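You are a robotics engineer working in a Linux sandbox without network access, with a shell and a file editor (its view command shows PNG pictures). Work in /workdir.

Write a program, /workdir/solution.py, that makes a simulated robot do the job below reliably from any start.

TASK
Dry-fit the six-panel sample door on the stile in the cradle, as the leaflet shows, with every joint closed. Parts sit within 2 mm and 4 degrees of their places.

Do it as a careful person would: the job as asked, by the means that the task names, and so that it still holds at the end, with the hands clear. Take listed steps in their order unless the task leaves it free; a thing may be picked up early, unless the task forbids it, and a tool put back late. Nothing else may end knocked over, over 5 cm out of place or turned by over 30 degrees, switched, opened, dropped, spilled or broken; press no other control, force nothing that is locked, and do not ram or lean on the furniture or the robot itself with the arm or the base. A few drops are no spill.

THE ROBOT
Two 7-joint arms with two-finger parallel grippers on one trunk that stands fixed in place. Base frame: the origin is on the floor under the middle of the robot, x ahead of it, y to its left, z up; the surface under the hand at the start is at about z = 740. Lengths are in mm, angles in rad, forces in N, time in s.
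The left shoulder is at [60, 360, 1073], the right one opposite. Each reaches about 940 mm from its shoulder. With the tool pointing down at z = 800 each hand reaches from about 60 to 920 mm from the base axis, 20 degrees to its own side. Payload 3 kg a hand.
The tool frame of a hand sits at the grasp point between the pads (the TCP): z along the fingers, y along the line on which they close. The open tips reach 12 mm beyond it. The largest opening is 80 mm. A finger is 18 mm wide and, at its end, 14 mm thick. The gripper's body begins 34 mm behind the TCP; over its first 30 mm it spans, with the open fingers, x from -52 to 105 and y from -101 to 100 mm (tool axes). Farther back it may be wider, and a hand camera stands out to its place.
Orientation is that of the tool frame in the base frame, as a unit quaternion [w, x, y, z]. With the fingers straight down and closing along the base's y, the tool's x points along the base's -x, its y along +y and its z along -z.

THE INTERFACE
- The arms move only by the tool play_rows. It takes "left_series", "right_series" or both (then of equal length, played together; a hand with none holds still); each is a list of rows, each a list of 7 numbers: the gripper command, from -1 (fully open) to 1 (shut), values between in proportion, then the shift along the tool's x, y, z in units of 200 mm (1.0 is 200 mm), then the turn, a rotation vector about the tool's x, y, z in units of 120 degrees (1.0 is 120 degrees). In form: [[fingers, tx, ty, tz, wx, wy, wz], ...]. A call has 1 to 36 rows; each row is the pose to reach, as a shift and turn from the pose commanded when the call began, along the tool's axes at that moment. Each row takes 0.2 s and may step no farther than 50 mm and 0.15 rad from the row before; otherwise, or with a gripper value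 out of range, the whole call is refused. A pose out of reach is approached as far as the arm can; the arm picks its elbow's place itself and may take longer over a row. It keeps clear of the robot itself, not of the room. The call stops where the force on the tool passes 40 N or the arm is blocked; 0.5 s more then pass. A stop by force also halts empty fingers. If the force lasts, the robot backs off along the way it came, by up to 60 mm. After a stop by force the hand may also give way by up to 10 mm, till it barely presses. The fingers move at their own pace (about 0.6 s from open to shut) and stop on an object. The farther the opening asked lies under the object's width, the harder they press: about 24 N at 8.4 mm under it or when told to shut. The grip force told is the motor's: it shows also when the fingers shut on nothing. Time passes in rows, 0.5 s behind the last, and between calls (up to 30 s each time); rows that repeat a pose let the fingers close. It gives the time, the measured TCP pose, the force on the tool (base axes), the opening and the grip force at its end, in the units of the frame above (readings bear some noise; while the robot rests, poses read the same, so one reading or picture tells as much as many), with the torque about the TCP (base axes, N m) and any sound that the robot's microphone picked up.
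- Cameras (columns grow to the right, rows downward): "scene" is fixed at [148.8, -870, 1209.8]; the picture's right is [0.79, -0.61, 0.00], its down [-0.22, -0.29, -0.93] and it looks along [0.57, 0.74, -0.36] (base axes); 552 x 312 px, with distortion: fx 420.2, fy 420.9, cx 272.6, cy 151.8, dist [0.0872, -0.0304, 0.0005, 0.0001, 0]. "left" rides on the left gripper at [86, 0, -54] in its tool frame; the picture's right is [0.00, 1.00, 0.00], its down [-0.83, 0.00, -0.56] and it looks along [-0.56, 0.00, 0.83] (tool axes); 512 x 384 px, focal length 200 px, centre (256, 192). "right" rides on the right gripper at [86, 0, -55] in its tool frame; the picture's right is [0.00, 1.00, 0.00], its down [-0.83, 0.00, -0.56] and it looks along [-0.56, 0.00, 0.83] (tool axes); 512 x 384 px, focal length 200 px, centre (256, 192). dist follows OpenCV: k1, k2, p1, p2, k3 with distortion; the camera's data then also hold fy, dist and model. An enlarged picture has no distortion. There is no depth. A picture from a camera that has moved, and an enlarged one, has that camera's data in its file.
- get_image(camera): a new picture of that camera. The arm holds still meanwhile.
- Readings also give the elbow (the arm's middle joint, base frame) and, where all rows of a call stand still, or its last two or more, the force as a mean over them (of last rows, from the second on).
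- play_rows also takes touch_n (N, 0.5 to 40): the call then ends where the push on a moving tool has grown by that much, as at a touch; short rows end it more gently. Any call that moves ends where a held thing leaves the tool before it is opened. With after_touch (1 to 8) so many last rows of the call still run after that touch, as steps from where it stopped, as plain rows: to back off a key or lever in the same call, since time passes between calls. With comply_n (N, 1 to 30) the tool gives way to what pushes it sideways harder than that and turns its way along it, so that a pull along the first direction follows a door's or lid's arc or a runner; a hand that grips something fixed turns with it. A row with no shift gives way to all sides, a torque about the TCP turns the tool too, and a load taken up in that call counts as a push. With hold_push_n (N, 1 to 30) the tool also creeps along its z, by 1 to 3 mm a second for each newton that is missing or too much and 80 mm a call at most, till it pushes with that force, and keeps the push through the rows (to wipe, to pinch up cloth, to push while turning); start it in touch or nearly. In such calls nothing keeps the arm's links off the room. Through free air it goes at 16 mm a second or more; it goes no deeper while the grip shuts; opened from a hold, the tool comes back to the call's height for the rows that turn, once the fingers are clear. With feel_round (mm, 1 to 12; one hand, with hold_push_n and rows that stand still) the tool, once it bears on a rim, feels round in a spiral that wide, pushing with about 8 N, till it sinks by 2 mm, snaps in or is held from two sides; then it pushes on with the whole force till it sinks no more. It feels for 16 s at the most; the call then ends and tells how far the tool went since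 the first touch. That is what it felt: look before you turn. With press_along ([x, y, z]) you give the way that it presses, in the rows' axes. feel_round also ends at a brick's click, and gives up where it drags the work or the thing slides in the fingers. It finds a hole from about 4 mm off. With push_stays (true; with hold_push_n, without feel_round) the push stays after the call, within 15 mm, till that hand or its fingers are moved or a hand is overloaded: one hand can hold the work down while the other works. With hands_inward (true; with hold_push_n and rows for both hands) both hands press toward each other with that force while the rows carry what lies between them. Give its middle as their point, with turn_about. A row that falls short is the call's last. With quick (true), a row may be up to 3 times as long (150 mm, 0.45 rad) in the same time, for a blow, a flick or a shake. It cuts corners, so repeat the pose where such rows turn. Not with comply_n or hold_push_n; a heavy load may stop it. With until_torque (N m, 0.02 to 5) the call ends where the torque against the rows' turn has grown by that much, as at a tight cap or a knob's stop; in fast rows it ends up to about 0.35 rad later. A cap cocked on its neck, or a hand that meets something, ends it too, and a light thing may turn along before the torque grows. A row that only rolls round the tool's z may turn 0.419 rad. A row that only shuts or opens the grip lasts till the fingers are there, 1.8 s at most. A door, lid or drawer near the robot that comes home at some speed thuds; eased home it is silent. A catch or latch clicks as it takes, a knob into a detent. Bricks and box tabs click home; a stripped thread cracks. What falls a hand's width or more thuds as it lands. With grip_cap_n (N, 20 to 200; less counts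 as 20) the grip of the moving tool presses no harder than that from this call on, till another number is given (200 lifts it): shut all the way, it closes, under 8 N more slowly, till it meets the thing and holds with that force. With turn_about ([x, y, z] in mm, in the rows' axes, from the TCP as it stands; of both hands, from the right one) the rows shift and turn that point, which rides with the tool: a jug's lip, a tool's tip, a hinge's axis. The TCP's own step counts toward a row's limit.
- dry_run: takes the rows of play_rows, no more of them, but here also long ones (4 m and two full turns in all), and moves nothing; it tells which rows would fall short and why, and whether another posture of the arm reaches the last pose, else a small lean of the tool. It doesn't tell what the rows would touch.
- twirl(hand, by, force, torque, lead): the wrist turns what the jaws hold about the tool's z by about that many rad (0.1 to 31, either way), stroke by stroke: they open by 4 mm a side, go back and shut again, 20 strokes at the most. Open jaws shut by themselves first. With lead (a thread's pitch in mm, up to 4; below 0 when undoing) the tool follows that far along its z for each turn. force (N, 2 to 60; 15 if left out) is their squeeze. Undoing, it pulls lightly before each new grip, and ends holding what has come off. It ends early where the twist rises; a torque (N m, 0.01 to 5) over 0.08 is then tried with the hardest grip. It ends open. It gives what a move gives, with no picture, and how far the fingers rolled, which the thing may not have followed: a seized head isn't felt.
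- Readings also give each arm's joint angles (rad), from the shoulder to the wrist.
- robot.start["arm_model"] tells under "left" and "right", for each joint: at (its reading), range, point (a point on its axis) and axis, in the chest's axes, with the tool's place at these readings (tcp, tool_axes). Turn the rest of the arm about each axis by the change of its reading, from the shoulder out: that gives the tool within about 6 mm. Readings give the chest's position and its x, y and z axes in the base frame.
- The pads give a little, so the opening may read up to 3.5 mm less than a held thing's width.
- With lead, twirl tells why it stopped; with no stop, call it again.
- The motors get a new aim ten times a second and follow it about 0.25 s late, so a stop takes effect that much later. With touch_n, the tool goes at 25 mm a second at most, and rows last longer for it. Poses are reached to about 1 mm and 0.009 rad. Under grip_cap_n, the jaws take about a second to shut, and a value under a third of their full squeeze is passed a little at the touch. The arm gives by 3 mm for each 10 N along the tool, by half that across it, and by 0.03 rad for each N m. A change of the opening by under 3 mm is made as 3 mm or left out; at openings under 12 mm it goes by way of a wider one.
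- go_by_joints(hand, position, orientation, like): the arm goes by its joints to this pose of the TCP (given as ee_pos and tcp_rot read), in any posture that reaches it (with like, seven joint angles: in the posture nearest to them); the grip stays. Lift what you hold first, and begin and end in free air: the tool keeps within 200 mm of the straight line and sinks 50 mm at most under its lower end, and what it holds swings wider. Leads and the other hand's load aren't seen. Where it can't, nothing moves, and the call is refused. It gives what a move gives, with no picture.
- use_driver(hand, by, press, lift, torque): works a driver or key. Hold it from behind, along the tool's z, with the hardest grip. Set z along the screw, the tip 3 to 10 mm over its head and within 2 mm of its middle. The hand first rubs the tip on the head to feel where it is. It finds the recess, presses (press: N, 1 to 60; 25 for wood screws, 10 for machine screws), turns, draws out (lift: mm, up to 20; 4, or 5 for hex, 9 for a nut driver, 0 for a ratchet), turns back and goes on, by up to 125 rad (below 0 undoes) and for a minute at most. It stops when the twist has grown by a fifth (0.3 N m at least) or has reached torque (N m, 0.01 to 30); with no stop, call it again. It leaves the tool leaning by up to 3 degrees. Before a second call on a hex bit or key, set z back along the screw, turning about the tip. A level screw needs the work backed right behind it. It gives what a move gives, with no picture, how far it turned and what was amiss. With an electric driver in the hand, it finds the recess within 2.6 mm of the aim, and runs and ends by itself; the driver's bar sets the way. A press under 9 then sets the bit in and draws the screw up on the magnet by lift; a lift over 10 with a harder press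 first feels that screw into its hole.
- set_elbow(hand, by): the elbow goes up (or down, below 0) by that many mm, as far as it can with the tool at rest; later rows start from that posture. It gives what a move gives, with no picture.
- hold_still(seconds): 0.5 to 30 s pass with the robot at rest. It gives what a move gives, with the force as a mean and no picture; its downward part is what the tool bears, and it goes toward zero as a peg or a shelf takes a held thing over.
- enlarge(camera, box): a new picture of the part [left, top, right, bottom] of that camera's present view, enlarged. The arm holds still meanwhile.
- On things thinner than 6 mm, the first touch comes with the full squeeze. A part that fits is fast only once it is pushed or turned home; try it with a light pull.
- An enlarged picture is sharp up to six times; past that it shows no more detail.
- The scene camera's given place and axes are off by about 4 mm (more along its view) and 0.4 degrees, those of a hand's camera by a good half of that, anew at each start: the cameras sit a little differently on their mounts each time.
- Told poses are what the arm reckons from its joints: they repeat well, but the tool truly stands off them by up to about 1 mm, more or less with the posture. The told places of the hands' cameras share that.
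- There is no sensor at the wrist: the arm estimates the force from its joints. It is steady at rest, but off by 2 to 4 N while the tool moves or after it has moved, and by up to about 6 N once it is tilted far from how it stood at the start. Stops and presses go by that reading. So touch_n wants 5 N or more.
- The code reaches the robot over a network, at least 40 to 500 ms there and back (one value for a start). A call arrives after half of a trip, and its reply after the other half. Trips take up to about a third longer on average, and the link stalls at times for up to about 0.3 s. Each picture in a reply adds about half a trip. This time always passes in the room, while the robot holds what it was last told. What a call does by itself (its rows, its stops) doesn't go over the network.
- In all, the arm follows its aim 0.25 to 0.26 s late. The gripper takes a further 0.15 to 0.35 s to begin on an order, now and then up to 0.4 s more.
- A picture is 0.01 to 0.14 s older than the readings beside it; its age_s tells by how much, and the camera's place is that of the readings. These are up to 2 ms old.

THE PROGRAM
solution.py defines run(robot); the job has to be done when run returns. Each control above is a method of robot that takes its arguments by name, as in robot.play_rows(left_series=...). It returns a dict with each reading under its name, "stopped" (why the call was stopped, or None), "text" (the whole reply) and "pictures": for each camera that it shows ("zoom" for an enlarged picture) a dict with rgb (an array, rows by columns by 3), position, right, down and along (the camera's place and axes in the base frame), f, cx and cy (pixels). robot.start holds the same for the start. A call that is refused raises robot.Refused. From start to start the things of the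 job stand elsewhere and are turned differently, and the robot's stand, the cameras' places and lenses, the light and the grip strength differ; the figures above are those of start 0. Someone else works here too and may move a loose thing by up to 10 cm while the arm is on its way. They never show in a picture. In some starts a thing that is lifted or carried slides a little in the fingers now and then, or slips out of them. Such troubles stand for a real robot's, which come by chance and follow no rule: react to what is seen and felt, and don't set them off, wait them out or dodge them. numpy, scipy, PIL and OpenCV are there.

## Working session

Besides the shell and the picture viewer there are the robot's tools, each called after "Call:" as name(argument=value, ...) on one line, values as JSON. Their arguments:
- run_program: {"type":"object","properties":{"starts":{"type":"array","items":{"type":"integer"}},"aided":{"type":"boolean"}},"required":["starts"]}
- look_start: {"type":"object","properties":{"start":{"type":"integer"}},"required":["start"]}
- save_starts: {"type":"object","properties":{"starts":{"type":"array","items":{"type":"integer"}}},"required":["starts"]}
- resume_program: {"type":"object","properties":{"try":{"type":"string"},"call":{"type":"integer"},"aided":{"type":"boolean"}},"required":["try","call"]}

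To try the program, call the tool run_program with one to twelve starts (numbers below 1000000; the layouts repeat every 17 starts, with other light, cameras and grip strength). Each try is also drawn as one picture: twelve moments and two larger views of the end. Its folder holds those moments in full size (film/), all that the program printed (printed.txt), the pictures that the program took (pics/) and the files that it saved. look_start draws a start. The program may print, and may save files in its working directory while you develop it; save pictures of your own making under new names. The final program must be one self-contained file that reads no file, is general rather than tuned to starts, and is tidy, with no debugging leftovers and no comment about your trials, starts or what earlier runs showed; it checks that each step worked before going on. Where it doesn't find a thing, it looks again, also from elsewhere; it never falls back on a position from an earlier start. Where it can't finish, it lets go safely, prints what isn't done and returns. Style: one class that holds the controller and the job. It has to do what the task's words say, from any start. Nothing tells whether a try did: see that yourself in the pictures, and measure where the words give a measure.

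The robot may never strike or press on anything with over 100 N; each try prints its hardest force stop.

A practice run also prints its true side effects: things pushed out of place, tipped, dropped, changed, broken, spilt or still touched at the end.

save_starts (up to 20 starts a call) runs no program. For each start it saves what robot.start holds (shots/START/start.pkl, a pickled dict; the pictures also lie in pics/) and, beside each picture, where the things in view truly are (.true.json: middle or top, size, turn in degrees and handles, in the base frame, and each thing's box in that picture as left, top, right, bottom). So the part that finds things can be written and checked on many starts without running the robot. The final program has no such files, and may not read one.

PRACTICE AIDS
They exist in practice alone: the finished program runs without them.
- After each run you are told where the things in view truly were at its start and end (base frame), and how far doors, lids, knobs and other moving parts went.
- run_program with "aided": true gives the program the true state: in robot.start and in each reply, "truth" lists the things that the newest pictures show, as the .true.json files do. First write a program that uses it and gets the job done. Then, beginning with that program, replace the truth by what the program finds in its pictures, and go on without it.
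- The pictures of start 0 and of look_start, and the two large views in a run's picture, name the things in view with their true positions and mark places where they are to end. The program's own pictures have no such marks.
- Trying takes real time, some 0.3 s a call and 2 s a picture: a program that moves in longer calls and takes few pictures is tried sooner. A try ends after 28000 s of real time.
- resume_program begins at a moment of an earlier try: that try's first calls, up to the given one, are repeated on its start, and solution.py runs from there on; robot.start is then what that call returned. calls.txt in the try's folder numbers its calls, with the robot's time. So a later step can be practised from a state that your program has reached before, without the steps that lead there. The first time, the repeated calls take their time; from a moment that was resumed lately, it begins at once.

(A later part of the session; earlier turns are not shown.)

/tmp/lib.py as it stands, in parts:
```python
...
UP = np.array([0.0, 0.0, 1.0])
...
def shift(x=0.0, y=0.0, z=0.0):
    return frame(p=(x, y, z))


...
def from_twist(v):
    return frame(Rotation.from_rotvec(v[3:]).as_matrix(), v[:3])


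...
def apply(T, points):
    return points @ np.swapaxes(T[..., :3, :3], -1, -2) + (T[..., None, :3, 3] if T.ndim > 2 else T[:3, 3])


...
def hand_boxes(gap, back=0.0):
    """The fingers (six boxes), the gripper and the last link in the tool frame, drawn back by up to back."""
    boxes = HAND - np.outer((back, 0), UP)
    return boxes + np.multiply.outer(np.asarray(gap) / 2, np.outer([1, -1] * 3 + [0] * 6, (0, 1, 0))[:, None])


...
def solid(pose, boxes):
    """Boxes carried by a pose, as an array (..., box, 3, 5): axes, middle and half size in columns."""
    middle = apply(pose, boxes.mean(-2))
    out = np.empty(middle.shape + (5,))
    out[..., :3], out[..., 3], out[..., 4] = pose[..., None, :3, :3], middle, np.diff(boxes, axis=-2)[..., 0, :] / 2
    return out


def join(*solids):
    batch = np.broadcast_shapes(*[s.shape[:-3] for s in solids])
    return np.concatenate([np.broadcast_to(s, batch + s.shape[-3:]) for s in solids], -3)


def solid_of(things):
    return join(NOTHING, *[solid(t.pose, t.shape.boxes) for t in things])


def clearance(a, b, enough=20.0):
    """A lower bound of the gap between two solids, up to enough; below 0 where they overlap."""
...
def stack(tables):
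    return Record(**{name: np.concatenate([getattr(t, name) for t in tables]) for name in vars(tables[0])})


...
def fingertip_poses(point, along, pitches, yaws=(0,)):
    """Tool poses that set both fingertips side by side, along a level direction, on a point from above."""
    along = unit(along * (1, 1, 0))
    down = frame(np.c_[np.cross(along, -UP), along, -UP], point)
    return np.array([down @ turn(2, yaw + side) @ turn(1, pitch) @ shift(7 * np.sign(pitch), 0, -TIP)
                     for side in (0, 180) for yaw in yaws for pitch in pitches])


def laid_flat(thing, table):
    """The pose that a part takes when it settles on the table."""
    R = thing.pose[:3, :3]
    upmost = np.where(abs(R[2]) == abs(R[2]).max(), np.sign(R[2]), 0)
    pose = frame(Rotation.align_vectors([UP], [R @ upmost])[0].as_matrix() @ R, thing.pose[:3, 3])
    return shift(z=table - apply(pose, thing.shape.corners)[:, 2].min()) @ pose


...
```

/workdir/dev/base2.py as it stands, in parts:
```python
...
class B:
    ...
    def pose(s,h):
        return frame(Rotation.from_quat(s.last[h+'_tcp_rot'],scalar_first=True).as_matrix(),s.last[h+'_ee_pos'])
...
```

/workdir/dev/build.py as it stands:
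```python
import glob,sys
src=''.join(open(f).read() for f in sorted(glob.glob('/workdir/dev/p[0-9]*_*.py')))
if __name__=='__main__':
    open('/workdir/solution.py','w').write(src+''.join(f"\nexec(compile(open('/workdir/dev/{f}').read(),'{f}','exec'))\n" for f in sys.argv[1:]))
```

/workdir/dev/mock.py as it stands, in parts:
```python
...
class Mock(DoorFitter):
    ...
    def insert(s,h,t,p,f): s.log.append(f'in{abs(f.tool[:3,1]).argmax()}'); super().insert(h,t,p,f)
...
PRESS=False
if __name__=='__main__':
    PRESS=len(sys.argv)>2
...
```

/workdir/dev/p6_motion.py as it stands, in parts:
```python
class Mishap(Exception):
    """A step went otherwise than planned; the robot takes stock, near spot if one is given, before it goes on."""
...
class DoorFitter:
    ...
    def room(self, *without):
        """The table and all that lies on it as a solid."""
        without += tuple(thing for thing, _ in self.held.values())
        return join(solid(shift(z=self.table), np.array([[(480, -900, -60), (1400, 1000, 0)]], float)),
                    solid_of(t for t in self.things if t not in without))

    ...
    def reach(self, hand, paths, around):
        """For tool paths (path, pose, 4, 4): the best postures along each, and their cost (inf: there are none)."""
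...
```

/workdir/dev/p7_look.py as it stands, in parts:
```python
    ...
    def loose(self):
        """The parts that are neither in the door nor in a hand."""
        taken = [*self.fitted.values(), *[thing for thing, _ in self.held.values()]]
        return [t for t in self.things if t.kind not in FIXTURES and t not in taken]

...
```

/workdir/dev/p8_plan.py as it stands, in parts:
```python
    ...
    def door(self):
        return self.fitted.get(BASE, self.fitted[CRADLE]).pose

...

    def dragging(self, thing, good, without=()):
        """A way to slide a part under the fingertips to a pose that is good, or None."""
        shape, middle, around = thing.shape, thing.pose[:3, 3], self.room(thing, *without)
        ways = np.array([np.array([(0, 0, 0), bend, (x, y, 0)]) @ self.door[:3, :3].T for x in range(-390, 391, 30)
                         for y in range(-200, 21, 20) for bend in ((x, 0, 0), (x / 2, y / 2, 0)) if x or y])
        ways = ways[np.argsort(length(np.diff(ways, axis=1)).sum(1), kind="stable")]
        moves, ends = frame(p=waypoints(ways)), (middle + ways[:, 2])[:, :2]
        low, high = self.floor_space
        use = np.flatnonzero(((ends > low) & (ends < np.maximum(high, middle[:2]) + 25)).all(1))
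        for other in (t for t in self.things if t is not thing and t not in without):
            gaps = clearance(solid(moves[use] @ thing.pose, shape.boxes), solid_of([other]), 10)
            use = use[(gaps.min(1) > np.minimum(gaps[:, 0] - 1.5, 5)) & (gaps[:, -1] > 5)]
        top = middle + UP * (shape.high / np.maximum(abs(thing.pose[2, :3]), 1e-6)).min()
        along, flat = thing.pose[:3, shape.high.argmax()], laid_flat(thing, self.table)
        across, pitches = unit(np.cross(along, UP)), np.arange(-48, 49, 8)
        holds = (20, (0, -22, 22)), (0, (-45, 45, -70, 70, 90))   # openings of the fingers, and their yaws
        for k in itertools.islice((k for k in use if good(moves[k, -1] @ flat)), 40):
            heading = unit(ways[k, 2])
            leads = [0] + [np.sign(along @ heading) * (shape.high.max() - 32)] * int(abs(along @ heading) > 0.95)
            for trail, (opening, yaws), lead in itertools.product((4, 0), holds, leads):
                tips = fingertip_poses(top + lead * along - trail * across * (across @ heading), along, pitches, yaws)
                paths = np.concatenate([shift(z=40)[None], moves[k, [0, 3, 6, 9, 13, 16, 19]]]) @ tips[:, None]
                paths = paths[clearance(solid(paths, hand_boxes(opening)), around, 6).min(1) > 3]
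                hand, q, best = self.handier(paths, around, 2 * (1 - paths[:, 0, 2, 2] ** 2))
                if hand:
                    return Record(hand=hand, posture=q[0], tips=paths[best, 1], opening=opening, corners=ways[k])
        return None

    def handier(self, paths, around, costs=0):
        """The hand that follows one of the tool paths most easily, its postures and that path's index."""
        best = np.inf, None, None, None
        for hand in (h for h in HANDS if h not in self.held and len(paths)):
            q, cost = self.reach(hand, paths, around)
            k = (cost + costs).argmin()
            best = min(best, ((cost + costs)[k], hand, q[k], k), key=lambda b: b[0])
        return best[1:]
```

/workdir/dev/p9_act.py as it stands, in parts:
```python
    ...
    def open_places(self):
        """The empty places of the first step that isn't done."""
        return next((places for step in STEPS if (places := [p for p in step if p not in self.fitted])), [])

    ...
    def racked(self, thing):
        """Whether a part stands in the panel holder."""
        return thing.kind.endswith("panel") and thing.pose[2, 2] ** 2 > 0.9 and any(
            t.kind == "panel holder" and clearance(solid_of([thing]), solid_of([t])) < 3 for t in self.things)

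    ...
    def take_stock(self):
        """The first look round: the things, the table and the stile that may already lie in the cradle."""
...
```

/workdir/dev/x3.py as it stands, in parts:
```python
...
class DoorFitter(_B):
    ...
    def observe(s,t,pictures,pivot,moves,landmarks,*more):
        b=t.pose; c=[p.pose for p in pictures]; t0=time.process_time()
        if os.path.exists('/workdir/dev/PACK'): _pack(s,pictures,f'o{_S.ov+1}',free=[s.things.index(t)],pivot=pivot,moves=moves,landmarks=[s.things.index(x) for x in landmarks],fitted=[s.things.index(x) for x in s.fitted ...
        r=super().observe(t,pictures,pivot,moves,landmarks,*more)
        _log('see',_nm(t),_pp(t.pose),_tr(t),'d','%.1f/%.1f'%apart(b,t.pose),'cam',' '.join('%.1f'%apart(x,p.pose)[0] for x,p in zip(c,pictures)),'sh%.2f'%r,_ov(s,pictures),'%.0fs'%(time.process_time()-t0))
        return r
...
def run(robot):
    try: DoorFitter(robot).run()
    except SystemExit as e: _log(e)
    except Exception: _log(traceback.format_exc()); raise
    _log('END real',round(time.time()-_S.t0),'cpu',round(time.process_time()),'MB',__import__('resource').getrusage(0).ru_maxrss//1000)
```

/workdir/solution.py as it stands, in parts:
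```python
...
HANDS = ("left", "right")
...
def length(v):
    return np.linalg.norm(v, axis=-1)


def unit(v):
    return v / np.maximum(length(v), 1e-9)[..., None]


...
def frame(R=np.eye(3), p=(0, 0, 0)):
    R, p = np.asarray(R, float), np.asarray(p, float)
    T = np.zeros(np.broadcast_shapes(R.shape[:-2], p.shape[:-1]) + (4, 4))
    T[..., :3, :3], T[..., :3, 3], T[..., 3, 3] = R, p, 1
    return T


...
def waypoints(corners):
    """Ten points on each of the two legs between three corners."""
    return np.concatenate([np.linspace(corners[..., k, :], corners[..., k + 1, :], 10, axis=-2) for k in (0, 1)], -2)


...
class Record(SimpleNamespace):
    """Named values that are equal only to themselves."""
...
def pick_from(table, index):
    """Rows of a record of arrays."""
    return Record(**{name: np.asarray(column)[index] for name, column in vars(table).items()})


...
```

```bash
cd /workdir/dev; export OMP_NUM_THREADS=1; python3 - <<'EOF'
import sys; sys.path.insert(0,'/workdir/dev'); from ed import *
sub('x3.py',"if os.path.exists('/workdir/dev/PACK'): _pack","if os.path.exists('/workdir/dev/PACK') and t in s.things: _pack")
EOF
grep -B1 -E "MISHAP.*(has been moved|not where it should be$)" ../runs/0[12]*/log.txt | grep " see " | sed -E 's/.*runs\///; s/\/log.txt-//' | cut -c1-130
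cat > t30.py <<'EOF'
from mock import *
import mock
class M(Mock):
    def __init__(s,L,seed): super().__init__(L); s.rng=np.random.default_rng([seed,L]); s.random=np.random.default_rng(seed); s.moved=0
    def survey(s,spot=None):
        first=not s.things; super().survey(spot)
        if first:
            dz=s.rng.uniform(-2,0)
            for t in s.things:
                t.pose=shift(*s.rng.normal(0,.5,2),dz+s.rng.normal(0,.3))@t.pose@from_twist(np.r_[0,0,0,s.rng.normal(0,.3/t.shape.high.max(),3)])
    def sight(s,h,t):
        if s.moved<2 and s.rng.random()<PM and t not in s.fitted.values() and not s.racked(t):
            for _ in range(50):
                a=s.rng.uniform(0,6.3); P=shift(*s.rng.uniform(25,100)*np.array([np.cos(a),np.sin(a)]))@laid_flat(t,s.table)
                c=apply(P,t.shape.corners)
                if 520<P[0,3]<min(930,max(t.pose[0,3],s.door[0,3])+20) and clearance(solid(P,t.shape.boxes),solid_of(x for x in s.things if x is not t))>3:
                    t.pose=P; s.moved+=1; raise Mishap(f'moved{P[:2,3].round()}',P[:3,3])
        return super().sight(h,t)
    def advance(s):
        s.steps=getattr(s,'steps',0)-.3
        return super().advance()
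PM=float(os.environ.get('PM',.1))
if __name__=='__main__':
  for seed in map(int,sys.argv[2].split(',')):
    for L in (range(17) if sys.argv[1]=='all' else map(int,sys.argv[1].split(','))):
        t=time.time(); m=M(L,seed)
        try: m.run()
        except Exception as e: import traceback; traceback.print_exc(limit=-2)
        print(f'L{L} s{seed} {time.time()-t:.0f}s','FAIL '+str([(p.kind,[t.pose[:3,3].round().tolist() for t in m.loose() if t.kind==p.kind]) for p in m.open_places()]) if m.open_places() else 'ok',' '.join(m.log).replace(' h-2',''),flush=True)
EOF
(python3 t30.py all 1,3,5 > /tmp/n1.txt 2>&1 &) ; (python3 t30.py all 2,4,6 > /tmp/n2.txt 2>&1 &) ; sleep 570; cat /tmp/n1.txt /tmp/n2.txt | cut -d' ' -f1-4 | tr '\n' ';'
```

```text
018_start59 see shortP (820.5 3.9 964.9|90.2 0.2 -0.2) [true [820.0, 1.0, 964.0] y-164.0 t90 ERR] d 0.0/0.0 cam 0.9 0.2 sh0.57 ov9
018_start59 see shortP (819.8 3.5 963.9|90.2 -0.0 0.2) [true [820.0, 1.0, 963.0] y-103.0 t90] d 0.0/0.0 cam 0.5 0.6 sh0.58 ov96,97
018_start59 see shortP (820.1 3.7 963.8|90.5 0.3 -0.2) [true [820.0, 1.0, 963.0] y-173.0 t90 ERR] d 0.0/0.0 cam 0.6 0.5 sh0.57 ov1
018_start59 see shortP (821.1 4.5 963.7|90.6 0.2 -0.1) [true [821.0, 1.0, 963.0] y-176.0 t90 ERR] d 0.0/0.0 cam 0.7 0.3 sh0.59 ov1
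018_start59 see shortP (820.9 4.5 963.6|90.2 0.2 -0.1) [true [821.0, 1.0, 963.0] y-179.0 t90 ERR] d 0.0/0.0 cam 0.4 0.2 sh0.58 ov1
018_start59 see shortP (820.6 4.1 964.3|90.7 0.2 -0.2) [true [821.0, 1.0, 963.0] y178.0 t90 ERR] d 0.0/0.0 cam 0.1 0.1 sh0.59 ov11
018_start59 see shortP (820.8 4.3 963.6|90.4 0.1 0.1) [true [821.0, 1.0, 963.0] y-135.0 t90 ERR] d 0.0/0.0 cam 0.5 0.1 sh0.56 ov11
018_start59 see shortP (820.5 4.5 963.4|90.4 0.2 0.2) [true [820.0, 1.0, 963.0] y-137.0 t90 ERR] d 0.0/0.0 cam 0.4 0.1 sh0.59 ov12
018_start59 see shortP (820.9 4.3 964.7|90.5 -0.2 -0.2) [true [821.0, 1.0, 964.0] y-128.0 t90 ERR] d 0.0/0.0 cam 0.7 0.3 sh0.51 ov
018_start59 see shortP (820.6 3.6 964.1|90.3 0.1 0.0) [true [820.0, 1.0, 963.0] y-159.0 t90 ERR] d 0.0/0.0 cam 0.8 0.2 sh0.58 ov12
018_start59 see shortP (821.1 4.0 963.9|90.4 0.2 0.0) [true [821.0, 1.0, 963.0] y-171.0 t90 ERR] d 0.0/0.0 cam 1.0 0.3 sh0.57 ov13
018_start59 see shortP (821.2 3.8 964.5|90.4 0.2 0.2) [true [821.0, 1.0, 964.0] y-178.0 t90 ERR] d 0.0/0.0 cam 0.7 0.3 sh0.56 ov13
018_start59 see shortP (820.8 3.5 963.9|90.3 0.1 0.0) [true [821.0, 1.0, 963.0] y178.0 t90 ERR] d 0.0/0.0 cam 0.6 0.2 sh0.56 ov140
024_start84 see bottomR (615.2 206.7 750.2|-117.5 -0.2 -90.0) [true [600.0, 181.0, 751.0] y-118.0 t90 ERR] d 0.0/0.0 cam 0.9 1.2 s
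024_start84 see topR (817.2 473.8 749.7|-49.4 -0.1 90.2) [true [817.0, 474.0, 751.0] y-49.0 t90] d 15.2/3.2 cam 1.1 sh0.97 ov30 1s
025_start68 see medP (616.7 -558.4 746.0|131.8 0.2 -89.7) [true [673.0, -606.0, 747.0] y132.0 t90 ERR] d 0.0/0.0 cam 0.9 sh0.20 ov
025_start76 see shortM (550.4 -16.8 751.6|-150.5 -0.2 0.4) [true [632.0, -56.0, 753.0] y-159.0 t0 ERR] d 0.0/0.0 cam 1.7 sh0.09 ov
L0 s1 16s ok;L1 s1 26s ok;L2 s1 15s ok;L3 s1 14s ok;L4 s1 27s ok;L5 s1 16s ok;L6 s1 93s ok;L7 s1 48s ok;L8 s1 17s ok;L9 s1 21s ok;L10 s1 14s ok;L11 s1 17s ok;L0 s2 14s ok;L1 s2 20s ok;L2 s2 14s ok;L3 s2 14s ok;L4 s2 37s ok;L5 s2 15s ok;L6 s2 410s FAIL;L7 s2 18s ok;L8 s2 17s ok;
```

```bash
grep FAIL /tmp/n2.txt | cut -c1-900; grep "^L6 s1" /tmp/n1.txt | cut -c1-600; sleep 500;  cat /tmp/n1.txt /tmp/n2.txt | cut -d' ' -f1-4 | grep -v " [0-4]\?[0-9]s ok" | tr '\n' ';'; wc -l /tmp/n?.txt
```

```text
L6 s2 410s FAIL [('short muntin', [[883.0, 241.0, 753.0]])] | lockR l0c1 aside[606. 249.] | lockR l0c1 in0 | bottomR l0c1 in0 | topR r0c1 in0 | stile r1c1 aside[622. 127.] | friezeR l0c1 pass in0 | medP r1c1 pass in2 h72 | longP r1c1 pass in2 h52 | shortP r1c1 pass pass in2 h72 | medM r1c1 !moved[768. 109.]  | medM l1c4 lean10 aside[605. 496.] | longM r1c1 pass in2 h28 | medM l1c1 pass in2 h62 S S
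L6 s1 93s ok | drag shortM l0 [-0. 30.][-0. 30.]  | shortM l1c1 aside[630. 201.] | lockR l0c1 aside[661. -68.] | lockR l0c1 in0 | bottomR l0c1 in0 | topR r0c1 in0 | friezeR l0c1 pass in0 | medP r1c1 pass in2 h72 | longP r1c1 pass in2 h72 | shortP r1c1 pass pass in2 h72 | longM r1c1 pass in2 h34 | stile l1c6 lean10 aside[600. -61.] | medM r1c1 pass in2 h28 | shortM l1c1 pass in2 h34 | medP r1c1 pass in2 h36 | longP l1c1 pass in2 h36 | shortP r1c1 pass pass in2 h36 | stile l1c1 pass in2 h12
L6 s1 93s ok;L6 s2 410s FAIL;L4 s4 50s ok;L6 s4 63s ok;   12 /tmp/n1.txt
   33 /tmp/n2.txt
   45 total
```

```bash
cd /workdir/dev; export OMP_NUM_THREADS=1; wc -l /tmp/n1.txt; pkill -f "t30.py all 1,3,5"; cat > t31.py <<'EOF'
from t30 import *
m=M(6,2); m.take_stock(); t=thing=next(t for t in m.things if t.kind=='short muntin'); self=m; m.tolerance=np.inf; without=()
print(m.floor_space,m.table,[(x.kind,x.pose[:3,3].round(1).tolist(),float(clearance(solid_of([t]),solid_of([x]),100).round(1))) for x in m.things if clearance(solid_of([t]),solid_of([x]),100)<80])
shape, middle, around = thing.shape, thing.pose[:3, 3], self.room(thing, *without)
top = middle + UP * (shape.high / np.maximum(abs(thing.pose[2, :3]), 1e-6)).min()
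along=thing.pose[:3,0]; pitches=np.arange(-48,49,8)
for opening,yaws in ((20, (0, -22, 22)), (0, (-45, 45, -70, 70, 90)),(0,(0,))):
    tips=fingertip_poses(top,along,pitches,yaws); c=clearance(solid(tips,hand_boxes(opening)),around,9)
    q,cost=m.reach('left',np.stack([shift(z=40)@tips,tips],1),around)
    print(opening); print(np.where(np.isfinite(cost),c,-9).reshape(-1,len(pitches)).round(1))
EOF
python3 t31.py 2>&1 | cut -c1-400
```

```text
12 /tmp/n1.txt
[[ 591.52 -590.27]
 [ 870.21  591.48]] 739.2403402669856 [('short muntin', [883.1, 240.7, 752.6], -22.0), ('stile', [869.8, 0.2, 768.3], 17.9), ('rail holder', [730.7, 344.7, 753.6], 55.4), ('cradle', [870.2, 0.6, 767.8], 4.0), ('lock rail', [917.3, 351.3, 750.5], 53.4)]
20
[[ -9.   -9.   -9.   -9.   -9.   -9.   -9.   -9.   -9.   -9.   -9.   -9.   -9. ]
 [ -9.   -9.   -9.   -9.   -9.   -9.   -9.   -9.   -9.   -0.4   0.6   1.6   2.6]
 [ -9.   -9.   -9.   -9.   -9.   -9.   -9.   -9.   -9.   -9.   -9.   -9.   -9. ]
 [ -9.   -9.   -9.   -9.   -9.   -9.   -9.   -9.   -9.   -9.   -9.   -9.   -9. ]
 [-16.   -6.6  -1.3  -0.4  -9.   -9.   -9.   -9.   -9.   -9.   -9.   -9.   -9. ]
 [ -9.   -9.   -9.   -9.   -9.   -9.   -9.   -9.   -9.   -9.   -9.   -9.   -9. ]]
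0
[[ -9.   -9.   -9.   -9.   -9.   -9.   -9.   -9.   -9.   -0.    1.    1.9   2.7]
 [-13.   -1.4   2.    2.7  -9.   -9.   -9.   -9.   -9.   -9.   -9.   -9.   -9. ]
 [ -9.   -9.   -9.   -9.   -9.   -9.   -9.   -9.   -1.2  -0.4   0.2   0.7   1. ]
 [-28.4 -19.6 -10.    0.8   1.1  -9.   -9.   -9.   -9.   -9.   -9.   -9.   -9. ]
 [-13.    1.2   1.2   1.2   1.2  -9.   -9.   -9.   -9.   -9.   -9.   -9.   -9. ]
 [ -9.  -22.2 -10.3  -0.   -1.2  -9.   -9.   -9.   -9.   -9.   -9.   -9.   -9. ]
 [ -9.   -9.   -9.   -9.   -9.   -9.   -9.   -9.   -9.    2.7   2.    1.2  -1.6]
 [-31.5 -22.4  -9.8  -0.4  -1.2  -9.   -9.   -9.   -9.   -9.   -9.   -9.   -9. ]
 [ -9.   -9.   -9.   -9.   -9.   -9.   -9.   -9.    1.1   0.8   0.5   0.1  -1.6]
 [ -9.   -9.   -9.   -9.   -9.   -9.   -9.   -9.    1.2   1.2   1.2   1.2   1.2]]
0
[[-9. -9. -9. -9. -9. -9. -9. -9. -9. -9. -9. -9. -9.]
 [-9. -9. -9. -9. -9. -9. -9. -9. -9. -9. -9. -9. -9.]]
```

```bash
cd /workdir/dev; export OMP_NUM_THREADS=1; cat > /tmp/e4.py <<'EOF'
import sys; sys.path.insert(0,'/workdir/dev'); from ed import *
f='p8_plan.py'
cut(f,"    def dragging(","    def handier",'''    def footholds(self, thing, around):
        """The ways to set the fingertips on top of a part, at an offset along it (lead) and across it (aside)."""
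        shape, sets = thing.shape, []
        top = thing.pose[:3, 3] + UP * (shape.high / np.maximum(abs(thing.pose[2, :3]), 1e-6)).min()
        along, end = thing.pose[:3, shape.high.argmax()], max(shape.high.max() - 32, 0)
        spreads = (20, (0, -22, 22)), (0, (-45, 45, -70, 70, 90))   # openings of the fingers, and their yaws
        for (opening, yaws), lead, aside in itertools.product(spreads, {0, -end, end}, (-4, 0, 4)):
            offsets = lead * along, aside * unit(np.cross(along, UP))
            tips = fingertip_poses(top + sum(offsets), along, np.arange(-48, 49, 8), yaws)
            each = np.ones((len(tips), 1))
            sets.append(Record(tips=tips, opening=opening * each[:, 0], lead=offsets[0] * each, aside=offsets[1] * each,
                               cost=2 * (1 - tips[:, 2, 2] ** 2) + 10 * (not opening) + 5 * bool(lead)))
        holds = stack(sets)
        holds = pick_from(holds, clearance(solid(holds.tips, hand_boxes(holds.opening)), around, 3) > 1.5)
        return pick_from(holds, np.isfinite([self.reach(h, holds.tips[:, None], around)[1] for h in HANDS]).any(0))

    def dragging(self, thing, good, without=()):
        """A way to slide a part under the fingertips to a pose that is good, or None."""
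        middle, around = thing.pose[:3, 3], self.room(thing, *without)
        holds, flat = self.footholds(thing, around), laid_flat(thing, self.table)
        ways = np.array([np.array([(0, 0, 0), bend, (x, y, 0)]) @ self.door[:3, :3].T for x in range(-390, 391, 30)
                         for y in range(-200, 21, 20) for bend in ((x, 0, 0), (x / 2, y / 2, 0)) if x or y])
        ways = ways[np.argsort(length(np.diff(ways, axis=1)).sum(1), kind="stable")]
        moves, ends = frame(p=waypoints(ways)), (middle + ways[:, 2])[:, :2]
        low, high = self.floor_space
        use = np.flatnonzero(((ends > low) & (ends < np.maximum(high, middle[:2]) + 25)).all(1) * len(holds.cost))
        for other in (t for t in self.things if t is not thing and t not in without):
            gaps = clearance(solid(moves[use] @ thing.pose, thing.shape.boxes), solid_of([other]), 10)
            use = use[(gaps.min(1) > np.minimum(gaps[:, 0] - 1.5, 5)) & (gaps[:, -1] > 5)]
        for k in itertools.islice((k for k in use if good(moves[k, -1] @ flat)), 30):
            heading = unit(ways[k, 2])
            few = pick_from(holds, holds.lead @ heading >= 0.95 * length(holds.lead))   # pulled, never pushed
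            paths = np.concatenate([shift(z=40)[None], moves[k, [0, 3, 6, 9, 13, 16, 19]]]) @ few.tips[:, None]
            gaps = clearance(solid(paths, hand_boxes(few.opening[:, None])), around, 4).min(1)
            costs = few.cost + 4 * few.aside @ heading + 0.1 * length(few.aside) + 30 * (gaps < 3)
            free = np.flatnonzero(gaps > 1.5)
            hand, q, best = self.handier(paths[free], around, costs[free])
            if hand:
                hold = pick_from(few, free[best])
                return Record(hand=hand, posture=q[0], tips=hold.tips, opening=float(hold.opening), corners=ways[k])
        return None

''')
EOF
python3 /tmp/e4.py; python3 build.py; awk 'length>120' ../solution.py; pkill -f t30.py; cat /tmp/n2.txt | cut -d' ' -f1-4 | grep -v " [0-4]\?[0-9]s ok"; wc -l /tmp/n2.txt; (timeout 400 python3 t30.py 6,0,5 2 | cut -c1-500 & timeout 400 python3 t30.py 12 1 | cut -c1-900; wait)
```

```text
L6 s2 410s FAIL
L4 s4 50s ok
L6 s4 63s ok
35 /tmp/n2.txt
L12 s1 24s ok | stile l1c1 aside[696. 164.] | drag topR l20.0 [-0. 60.][-0. 60.]  | topR l0c4 lean10 aside[649. 684.] | drag longM l20.0 [ -0. 300.][ -0. 300.] !moved[889. -30.]  | drag longM r20.0 [ -30. -165.][ -60. -330.]  | drag shortM l0.0 [-10. 105.][-20. 210.] !unreach !unreach !unreach !unreach !unreach !unreach !unreach  | shortM l1c5 lean10 !moved[873. 363.]  | drag shortM l20.0 [-0. 30.][-0. 30.]  | friezeR l0c1 in0 | topR l0c1 in0 | lockR l0c1 in0 | bottomR l0c2 in0 | medP l1c1 in1 h72 | longP l1c1 in1 h72 | shortP r1c1 pass in2 h72 | medM l1c1 in1 h42 | shortM l1c4 lean10 in1 h62 | longM r1c3 lean10 pass in1 h62 | medP r1c1 pass in1 | longP r1c1 pass in1 h16 | shortP r1c1 in1 h29 | stile l1c1 in1
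L6 s2 62s ok | drag shortM l20.0 [-0. 30.][-0. 30.]  | shortM l1c1 aside[612. 145.] | lockR l0c1 aside[796. 521.] | lockR l0c1 in0 | bottomR l0c1 in0 | topR r0c1 in0 | friezeR l0c1 pass in0 | stile l1c3 lean10 aside[597. 382.] | medP r1c1 pass in2 h72 | longP l1c1 pass in2 h52 | shortP r1c1 pass pass in2 h72 | medM r1c1 pass in2 h28 | longM l1c1 pass in2 h28 | drag shortM l20.0 [0. 0.][-20.  -0.]  | shortM l1c1 pass in2 h34 | medP r1c1 pass in2 h36 | longP r1c1 pass in2 h36 | shortP r1c1 pass pa
L0 s2 17s ok | stile r1c1 !moved[673. -38.]  | drag bottomR l20.0 [  0. 150.][-40. 150.]  | drag friezeR l20.0 [0. 0.][-20.   0.]  | drag lockR l20.0 [-10.  30.][-20.  60.]  | lockR l1c1 aside[638. 540.] | friezeR r1c1 in1 | lockR l1c1 in1 | bottomR l0c1 in0 | topR r0c1 in0 | shortP r1c1 in1 h72 | medP r1c1 pass in2 h72 | longP r1c1 pass in2 h72 | shortM r1c1 in1 h62 | medM l1c1 in1 h62 | longM r1c2 in1 h62 | shortP r1c1 in1 h16 | longP r1c1 in1 h24 | medP r1c1 pass in1 h24 | stile r1c1 !moved[6
L5 s2 17s ok | stile l1c1 aside[545. 376.]  | drag lockR l20.0 [-30. -60.][ -60. -120.]  | drag stile l20.0 [ -0. 120.][ -0. 120.]  | stile l1c5 lean10 !moved[881. 215.]  | drag stile l20.0 [-0. 30.][-0. 30.] !moved[892. 193.]  | stile l1c6 lean18 in1 | friezeR l0c1 in0 | topR l0c1 in0 | lockR l0c1 in0 | bottomR l0c2 in0 | medP r1c1 pass in1 h72 | longP r1c1 pass in2 h52 | shortP r1c1 pass in2 h72 | medM l1c1 in1 h42 | shortM r1c1 in1 h62 | longM l1c1 in1 h62 | medP l1c1 in1 h24 | shortP r1c1 in
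```

```bash
cd /workdir/dev; export OMP_NUM_THREADS=1; (python3 t30.py all 11,13,15 > /tmp/n1.txt 2>&1 &) ; (python3 t30.py all 12,14,16 > /tmp/n2.txt 2>&1 &) ; sleep 575; wc -l /tmp/n?.txt
```

```text
   23 /tmp/n1.txt
   23 /tmp/n2.txt
   46 total
```

```bash
sleep 575; wc -l /tmp/n?.txt; cat /tmp/n1.txt /tmp/n2.txt | cut -d' ' -f1-4 | grep -v " [0-4]\?[0-9]s ok" | tr '\n' ';'; grep -h FAIL /tmp/n?.txt | cut -c1-700
```

```text
   46 /tmp/n1.txt
   47 /tmp/n2.txt
   93 total
L4 s13 51s ok;L6 s13 113s ok;L6 s15 97s ok;L6 s12 61s ok;L4 s14 51s ok;L6 s14 62s ok;L6 s16 90s ok;
```

```bash
sleep 100; wc -l /tmp/n?.txt; grep -c FAIL /tmp/n?.txt; pkill -f t30.py; cd /workdir; grep -n "lost its proper" -B14 -A22 runs/025_start75/log.txt | cut -c1-200; python3 dev/build.py x3.py
```

```text
   51 /tmp/n1.txt
   51 /tmp/n2.txt
  102 total
/tmp/n1.txt:0
/tmp/n2.txt:0
102- #717 play_rows left {'touch_n': 9} F [1.8, 0.3, -0.8] [820.2 190.1 978.2] 
103- see medP (822.2 203.5 963.9|89.3 0.1 -179.7) [true [821.0, 203.0, 966.0] y-91.0 t180] d 1.4/0.4 cam 2.0 1.5 sh0.92 ov31,32 0s
104- see medP (820.6 203.2 963.9|89.8 0.1 -179.6) [true [819.0, 203.0, 966.0] y-90.0 t180] d 1.2/0.2 cam 1.8 1.6 sh0.92 ov33,34 0s
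105- #757 play_rows left {'touch_n': 9} F [0.1, -0.2, 0.0] [820.3 189.2 956.5] 
106- see medP (820.7 202.4 943.1|89.9 0.0 -180.0) [true [820.0, 202.0, 945.0] y-90.0 t180] d 1.3/0.1 cam 1.8 1.5 sh0.92 ov35,36 0s
107- #777 play_rows left {'touch_n': 9} F [-0.3, 0.3, -0.3] [821.  189.3 892.5] 
108- LET_GO left gap13.4 grip20 F[-0.3, 0.3, -0.3]
109- SEAT_HOME medP from 72.6
110-  see medP (819.9 202.8 807.1|-90.0 -0.0 0.1) [true [820.0, 202.0, 809.0] y-90.0 t180] d 0.7/0.1 cam 1.2 sh0.94 ov37 1s
111-== call 794 t=770 real=688 fitted=6
112-PICK_UP right longP ax1 at[28.  0. 11.] z[-0.   0.3 -1. ] c0.8 lean0
113- see longP (740.0 -301.3 777.7|-90.0 -0.2 -0.1) [true [740.0, -300.0, 779.0] y-90.0 t0] d 1.1/0.2 cam 1.5 sh0.85 ov38 0s
114- CLOSE_ON right longP
115-  #808 play_rows right {'touch_n': 10} F [0.1, 0.0, -1.3] [ 740.8 -329.9  791.6] 
116:MISHAP the right hand has lost its proper hold of the long panel
117-== call 813 t=798 real=705 fitted=6
118-LAY_DOWN right longP
119- ABANDON SOUND abandon right longP (740.6 -301.6 797.7|-90.1 -0.0 0.3)
120-  #814 play_rows right {'touch_n': 8} F [1.1, 1.7, 0.0] [ 740.6 -330.6  812.2] STOP stopped in row 4 (right hand): the force on the tool changed by as much as was asked; the commanded pose now l
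121-  LET_GO right gap7.0 grip20 F[1.1, 1.7, 0.0]
122-== call 817 t=804 real=708 fitted=6
123-survey (array([ 740.85, -301.84,  797.87]),)
124-see longP (820.3 62.9 946.0|-90.0 4.6 0.0) [true [820.0, 202.0, 809.0] y-90.0 t180 ERR] d 139.2/4.6 cam 1.1 sh0.70 ov39 1s
125-lacking [] panel holder[ 665 -254  752] rail holder[681 445 754] cradle[820 100 767] stile[820 100 766] stile[576 456 756] leaflet[1009 -320  877] bottomR[820 271 845] friezeR[820  -8 845] longM[8
126-PICK_UP right longP ax1 at[28.  0. 11.] z[ 0.   0.3 -1. ] c0.8 lean0
127- posture off [ 0.2  -0.   -0.19  0.    0.   -0.   -0.  ]
128- see longP (740.2 -301.8 777.7|-90.1 -0.0 0.0) [true [740.0, -302.0, 779.0] y-90.0 t0] d 0.6/0.2 cam 1.0 sh0.87 ov40 0s
129- CLOSE_ON right longP
130-  #897 play_rows right {'touch_n': 10} F [2.8, 0.0, -0.7] [ 739.8 -331.3  791.7] 
131-== call 909 t=900 real=780 fitted=6
132-HAND_OVER right longP ax2 at[-35.   0.  -0.] z[0.3 1.  0. ] c2.4
133- see longP (645.0 62.2 881.0|-154.0 0.7 -46.5) [true [645.0, 62.0, 882.0] y-154.0 t46] d 1.2/0.2 cam 1.2 0.4 sh0.90 ov41,42 1s
134- CLOSE_ON left longP
135-  #927 play_rows left {'touch_n': 10} F [1.0, 0.8, -0.4] [676.8  79.6 883.6] 
136- LET_GO right gap13.4 grip20 F[1.6, 2.3, -1.1]
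137-== call 942 t=933 real=810 fitted=6
138-INSERT left longP ax2 at[-35.   0.  -0.] z[1.  0.3 0. ] c2.1 rel52
```

View /workdir/runs/025_start80/film.png

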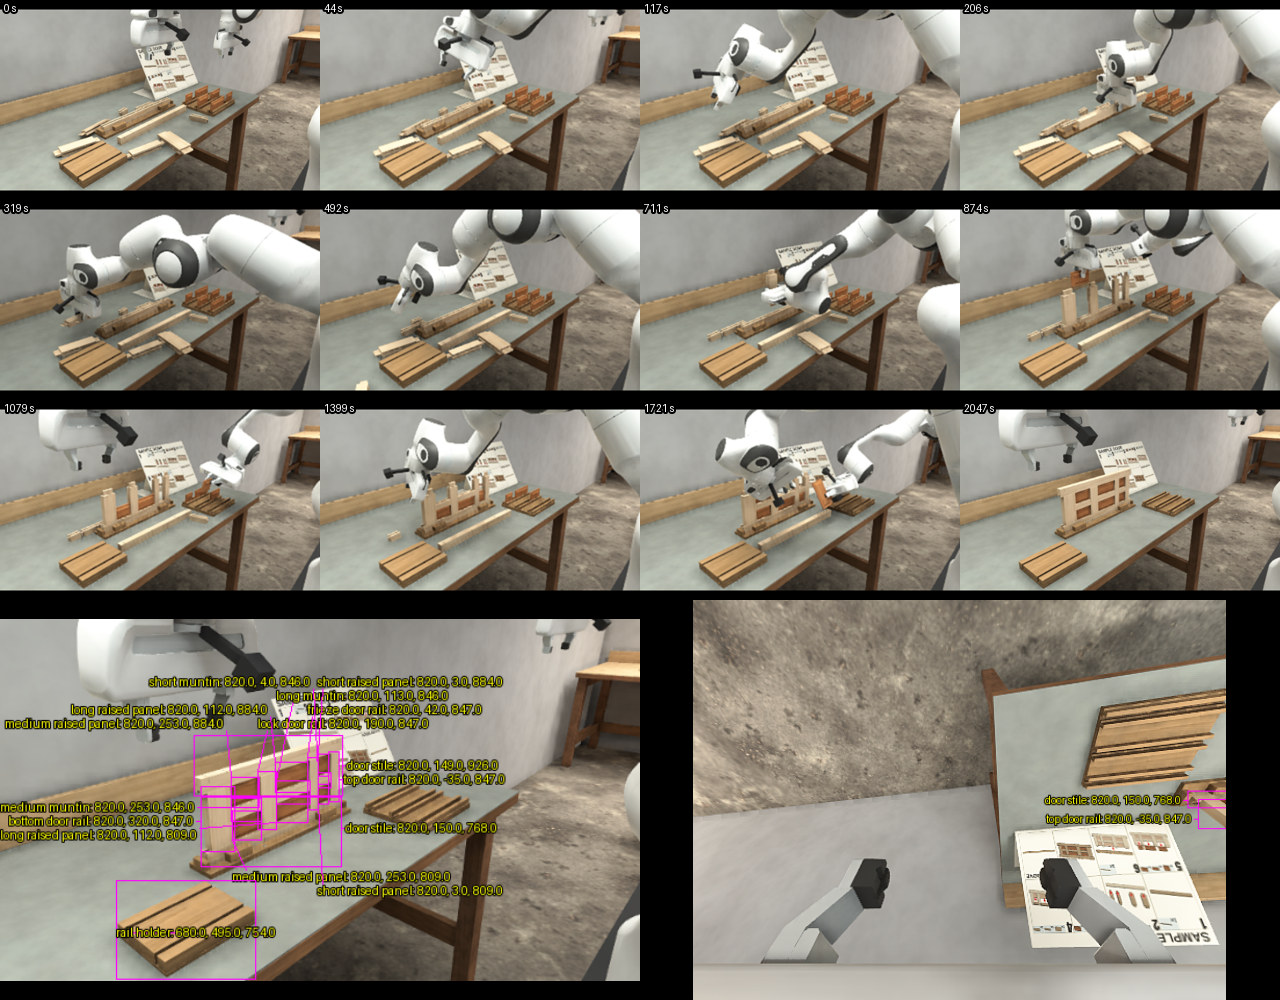

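Call:
run_program(starts=[91,86,90,81,83], aided=true)

```text
start 91: the program ran to its end; ended at 2406 s after 2367 calls; force stops 0; side effects: none; picture: runs/026_start91/film.png
truly, at the start (base frame, mm): door stile middle [765.0, 0.0, 756.0], turned -90.0 degrees; bottom door rail middle [672.0, 555.0, 751.0], turned 177.0 degrees; lock door rail middle [918.0, 352.0, 751.0], turned -67.0 degrees; frieze door rail middle [591.0, 401.0, 751.0], turned 125.0 degrees; top door rail middle [651.0, 50.0, 751.0], turned -96.0 degrees; medium raised panel middle [715.0, -295.0, 779.0], turned -90.0 degrees; medium raised panel middle [715.0, -415.0, 779.0], turned -90.0 degrees; medium muntin middle [713.0, 108.0, 753.0], turned 100.0 degrees; long raised panel middle [640.0, -310.0, 779.0], turned -90.0 degrees; long raised panel middle [790.0, -400.0, 779.0], turned -90.0 degrees; long muntin middle [671.0, -169.0, 753.0], turned -163.0 degrees; short raised panel middle [640.0, -430.0, 779.0], turned -90.0 degrees; short raised panel middle [790.0, -280.0, 779.0], turned -90.0 degrees; short muntin middle [883.0, 241.0, 753.0], turned -178.0 degrees; door stile middle [870.0, 0.0, 768.0], turned -90.0 degrees; panel holder middle [715.0, -355.0, 754.0], turned -90.0 degrees
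truly, at the end (base frame, mm): door stile middle [870.0, 0.0, 926.0], turned -90.0 degrees; bottom door rail middle [870.0, 172.0, 847.0], turned -90.0 degrees; lock door rail middle [870.0, 42.0, 847.0], turned -90.0 degrees; frieze door rail middle [870.0, -107.0, 847.0], turned -90.0 degrees; top door rail middle [870.0, -184.0, 847.0], turned -90.0 degrees; medium raised panel middle [870.0, 103.0, 884.0], turned -90.0 degrees; medium raised panel middle [870.0, 104.0, 809.0], turned 90.0 degrees; medium muntin middle [870.0, 104.0, 846.0], turned -90.0 degrees; long raised panel middle [870.0, -36.0, 884.0], turned 90.0 degrees; long raised panel middle [870.0, -37.0, 809.0], turned -90.0 degrees; long muntin middle [870.0, -36.0, 846.0], turned 90.0 degrees; short raised panel middle [870.0, -147.0, 809.0], turned -90.0 degrees; short raised panel middle [870.0, -146.0, 884.0], turned -90.0 degrees; short muntin middle [870.0, -146.0, 846.0], turned -90.0 degrees; door stile middle [870.0, 0.0, 768.0], turned -90.0 degrees
Trouble: the frieze rail slipped out of the right hand.
The door is fitted.

start 86: the program ran to its end; ended at 2604 s after 2200 calls; force stops 5, the hardest at 40 N; side effects: none; picture: runs/026_start86/film.png
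truly, at the start (base frame, mm): door stile middle [715.0, 100.0, 756.0], turned -90.0 degrees; bottom door rail middle [870.0, 540.0, 768.0], turned 5.0 degrees; lock door rail middle [844.0, 376.0, 751.0], turned -95.0 degrees; frieze door rail middle [537.0, 235.0, 751.0], turned -100.0 degrees; top door rail middle [607.0, 580.0, 751.0], turned 107.0 degrees; medium raised panel middle [665.0, -195.0, 779.0], turned -90.0 degrees; medium raised panel middle [665.0, -315.0, 779.0], turned -90.0 degrees; medium muntin middle [545.0, -255.0, 753.0], turned -89.0 degrees; long raised panel middle [590.0, -210.0, 779.0], turned -90.0 degrees; long raised panel middle [740.0, -300.0, 779.0], turned -90.0 degrees; long muntin middle [544.0, 326.0, 753.0], turned -79.0 degrees; short raised panel middle [590.0, -330.0, 779.0], turned -90.0 degrees; short raised panel middle [740.0, -180.0, 779.0], turned -90.0 degrees; short muntin middle [569.0, -21.0, 753.0], turned -138.0 degrees; door stile middle [658.0, 100.0, 756.0], turned -91.0 degrees; panel holder middle [665.0, -255.0, 754.0], turned -90.0 degrees
truly, at the end (base frame, mm): door stile middle [820.0, 100.0, 926.0], turned -90.0 degrees; bottom door rail middle [820.0, 271.0, 847.0], turned -90.0 degrees; lock door rail middle [820.0, 141.0, 847.0], turned 90.0 degrees; frieze door rail middle [820.0, -9.0, 847.0], turned 90.0 degrees; top door rail middle [820.0, -85.0, 847.0], turned -90.0 degrees; medium raised panel middle [820.0, 203.0, 809.0], turned 90.0 degrees; medium raised panel middle [819.0, 203.0, 884.0], turned 90.0 degrees; medium muntin middle [820.0, 203.0, 846.0], turned -90.0 degrees; long raised panel middle [820.0, 62.0, 884.0], turned -90.0 degrees; long raised panel middle [820.0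, 63.0, 809.0], turned -90.0 degrees; long muntin middle [820.0, 62.0, 846.0], turned -90.0 degrees; short raised panel middle [820.0, -47.0, 809.0], turned 90.0 degrees; short raised panel middle [820.0, -47.0, 884.0], turned -90.0 degrees; short muntin middle [820.0, -47.0, 846.0], turned 90.0 degrees; door stile middle [820.0, 100.0, 768.0], turned -90.0 degrees; rail holder middle [680.0, 445.0, 754.0], turned -90.0 degrees
The door is fitted.

start 90: the program ran to its end; ended at 1914 s after 1999 calls; force stops 0; side effects: none; picture: runs/026_start90/film.png
truly, at the start (base frame, mm): door stile middle [715.0, 100.0, 756.0], turned -90.0 degrees; bottom door rail middle [645.0, 72.0, 751.0], turned 10.0 degrees; lock door rail middle [782.0, 354.0, 758.0], turned -30.0 degrees; frieze door rail middle [636.0, 413.0, 779.0], turned 36.0 degrees; top door rail middle [866.0, 500.0, 751.0], turned 63.0 degrees; medium raised panel middle [648.0, -262.0, 779.0], turned -59.0 degrees; medium raised panel middle [710.0, -365.0, 779.0], turned -59.0 degrees; medium muntin middle [648.0, 294.0, 753.0], turned -76.0 degrees; long raised panel middle [591.0, -314.0, 779.0], turned -59.0 degrees; long raised panel middle [766.0, -313.0, 779.0], turned -59.0 degrees; long muntin middle [564.0, 83.0, 753.0], turned -88.0 degrees; short raised panel middle [653.0, -416.0, 779.0], turned -59.0 degrees; short raised panel middle [704.0, -210.0, 779.0], turned -59.0 degrees; short muntin middle [660.0, -94.0, 753.0], turned 127.0 degrees; door stile middle [883.0, 127.0, 756.0], turned -86.0 degrees; panel holder middle [679.0, -313.0, 754.0], turned -59.0 degrees
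truly, at the end (base frame, mm): door stile middle [820.0, 100.0, 926.0], turned -90.0 degrees; bottom door rail middle [820.0, 271.0, 847.0], turned -90.0 degrees; lock door rail middle [820.0, 141.0, 847.0], turned 90.0 degrees; frieze door rail middle [820.0, -8.0, 847.0], turned -90.0 degrees; top door rail middle [820.0, -84.0, 847.0], turned -90.0 degrees; medium raised panel middle [819.0, 203.0, 884.0], turned -90.0 degrees; medium raised panel middle [820.0, 204.0, 809.0], turned -90.0 degrees; medium muntin middle [820.0, 203.0, 846.0], turned -90.0 degrees; long raised panel middle [820.0, 64.0, 884.0], turned -90.0 degrees; long raised panel middle [819.0, 62.0, 809.0], turned 90.0 degrees; long muntin middle [820.0, 63.0, 846.0], turned 90.0 degrees; short raised panel middle [820.0, -46.0, 809.0], turned 90.0 degrees; short raised panel middle [819.0, -47.0, 884.0], turned -90.0 degrees; short muntin middle [820.0, -46.0, 846.0], turned -90.0 degrees; door stile middle [820.0, 100.0, 768.0], turned -90.0 degrees; rail holder middle [680.0, 445.0, 754.0], turned -90.0 degrees
The door is fitted.

start 81: the program ran to its end; ended at 2442 s after 2438 calls; force stops 0; side effects: none; picture: runs/026_start81/film.png
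truly, at the start (base frame, mm): door stile middle [682.0, 73.0, 756.0], turned -90.0 degrees; bottom door rail middle [586.0, 221.0, 751.0], turned -7.0 degrees; lock door rail middle [813.0, 397.0, 753.0], turned -25.0 degrees; frieze door rail middle [888.0, 419.0, 758.0], turned 134.0 degrees; top door rail middle [830.0, 129.0, 768.0], turned -91.0 degrees; medium raised panel middle [703.0, -226.0, 779.0], turned -89.0 degrees; medium raised panel middle [706.0, -346.0, 779.0], turned -89.0 degrees; medium muntin middle [746.0, -29.0, 753.0], turned -86.0 degrees; long raised panel middle [629.0, -243.0, 779.0], turned -89.0 degrees; long raised panel middle [781.0, -329.0, 779.0], turned -89.0 degrees; long muntin middle [595.0, 119.0, 753.0], turned -141.0 degrees; short raised panel middle [632.0, -363.0, 779.0], turned -89.0 degrees; short raised panel middle [778.0, -209.0, 779.0], turned -89.0 degrees; short muntin middle [583.0, -8.0, 753.0], turned 11.0 degrees; door stile middle [911.0, 136.0, 756.0], turned 91.0 degrees; panel holder middle [705.0, -286.0, 754.0], turned -89.0 degrees
truly, at the end (base frame, mm): door stile middle [820.0, 99.0, 926.0], turned -90.0 degrees; bottom door rail middle [820.0, 270.0, 847.0], turned -90.0 degrees; lock door rail middle [820.0, 141.0, 847.0], turned 90.0 degrees; frieze door rail middle [820.0, -9.0, 847.0], turned -90.0 degrees; top door rail middle [820.0, -84.0, 847.0], turned -90.0 degrees; medium raised panel middle [820.0, 202.0, 809.0], turned 90.0 degrees; medium raised panel middle [820.0, 202.0, 884.0], turned -90.0 degrees; medium muntin middle [820.0, 202.0, 846.0], turned -90.0 degrees; long raised panel middle [820.0, 62.0, 884.0], turned -90.0 degrees; long raised panel middle [820.0,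 62.0, 809.0], turned -90.0 degrees; long muntin middle [820.0, 62.0, 846.0], turned -90.0 degrees; short raised panel middle [820.0, -46.0, 809.0], turned 90.0 degrees; short raised panel middle [820.0, -47.0, 884.0], turned -90.0 degrees; short muntin middle [820.0, -47.0, 846.0], turned 90.0 degrees; door stile middle [820.0, 100.0, 768.0], turned -90.0 degrees; rail holder middle [667.0, 428.0, 754.0], turned -97.0 degrees
Trouble: the medium panel slipped out of the right hand.
The door is fitted.

start 83: the program ran to its end; ended at 2238 s after 2206 calls; force stops 0; side effects: none; picture: runs/026_start83/film.png
truly, at the start (base frame, mm): door stile middle [723.0, 30.0, 756.0], turned -89.0 degrees; bottom door rail middle [622.0, 346.0, 831.0], turned -88.0 degrees; lock door rail middle [935.0, 438.0, 751.0], turned 75.0 degrees; frieze door rail middle [709.0, 556.0, 751.0], turned 127.0 degrees; top door rail middle [758.0, 560.0, 774.0], turned -53.0 degrees; medium raised panel middle [738.0, -277.0, 779.0], turned -99.0 degrees; medium raised panel middle [719.0, -395.0, 779.0], turned -99.0 degrees; medium muntin middle [548.0, -267.0, 753.0], turned 90.0 degrees; long raised panel middle [661.0, -280.0, 779.0], turned -99.0 degrees; long raised panel middle [796.0, -392.0, 779.0], turned -99.0 degrees; long muntin middle [635.0, 84.0, 753.0], turned -57.0 degrees; short raised panel middle [643.0, -398.0, 779.0], turned -99.0 degrees; short raised panel middle [814.0, -273.0, 779.0], turned -99.0 degrees; short muntin middle [572.0, -129.0, 753.0], turned -158.0 degrees; door stile middle [756.0, 142.0, 751.0], turned -90.0 degrees; rail holder middle [666.0, 393.0, 754.0], turned -88.0 degrees
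truly, at the end (base frame, mm): door stile middle [820.0, 49.0, 926.0], turned -90.0 degrees; bottom door rail middle [820.0, 220.0, 847.0], turned -90.0 degrees; lock door rail middle [820.0, 90.0, 847.0], turned -90.0 degrees; frieze door rail middle [820.0, -59.0, 847.0], turned -90.0 degrees; top door rail middle [819.0, -135.0, 847.0], turned -90.0 degrees; medium raised panel middle [820.0, 152.0, 809.0], turned 90.0 degrees; medium raised panel middle [820.0, 153.0, 884.0], turned 90.0 degrees; medium muntin middle [820.0, 153.0, 846.0], turned 90.0 degrees; long raised panel middle [819.0, 12.0, 884.0], turned 90.0 degrees; long raised panel middle [820.0, 12.0, 809.0], turned 90.0 degrees; long muntin middle [820.0, 13.0, 846.0], turned -90.0 degrees; short raised panel middle [820.0, -96.0, 809.0], turned -91.0 degrees; short raised panel middle [820.0, -97.0, 884.0], turned -90.0 degrees; short muntin middle [820.0, -96.0, 846.0], turned -90.0 degrees; door stile middle [820.0, 50.0, 768.0], turned -90.0 degrees
Trouble: the long muntin slipped out of the right hand.
The door is fitted.
```

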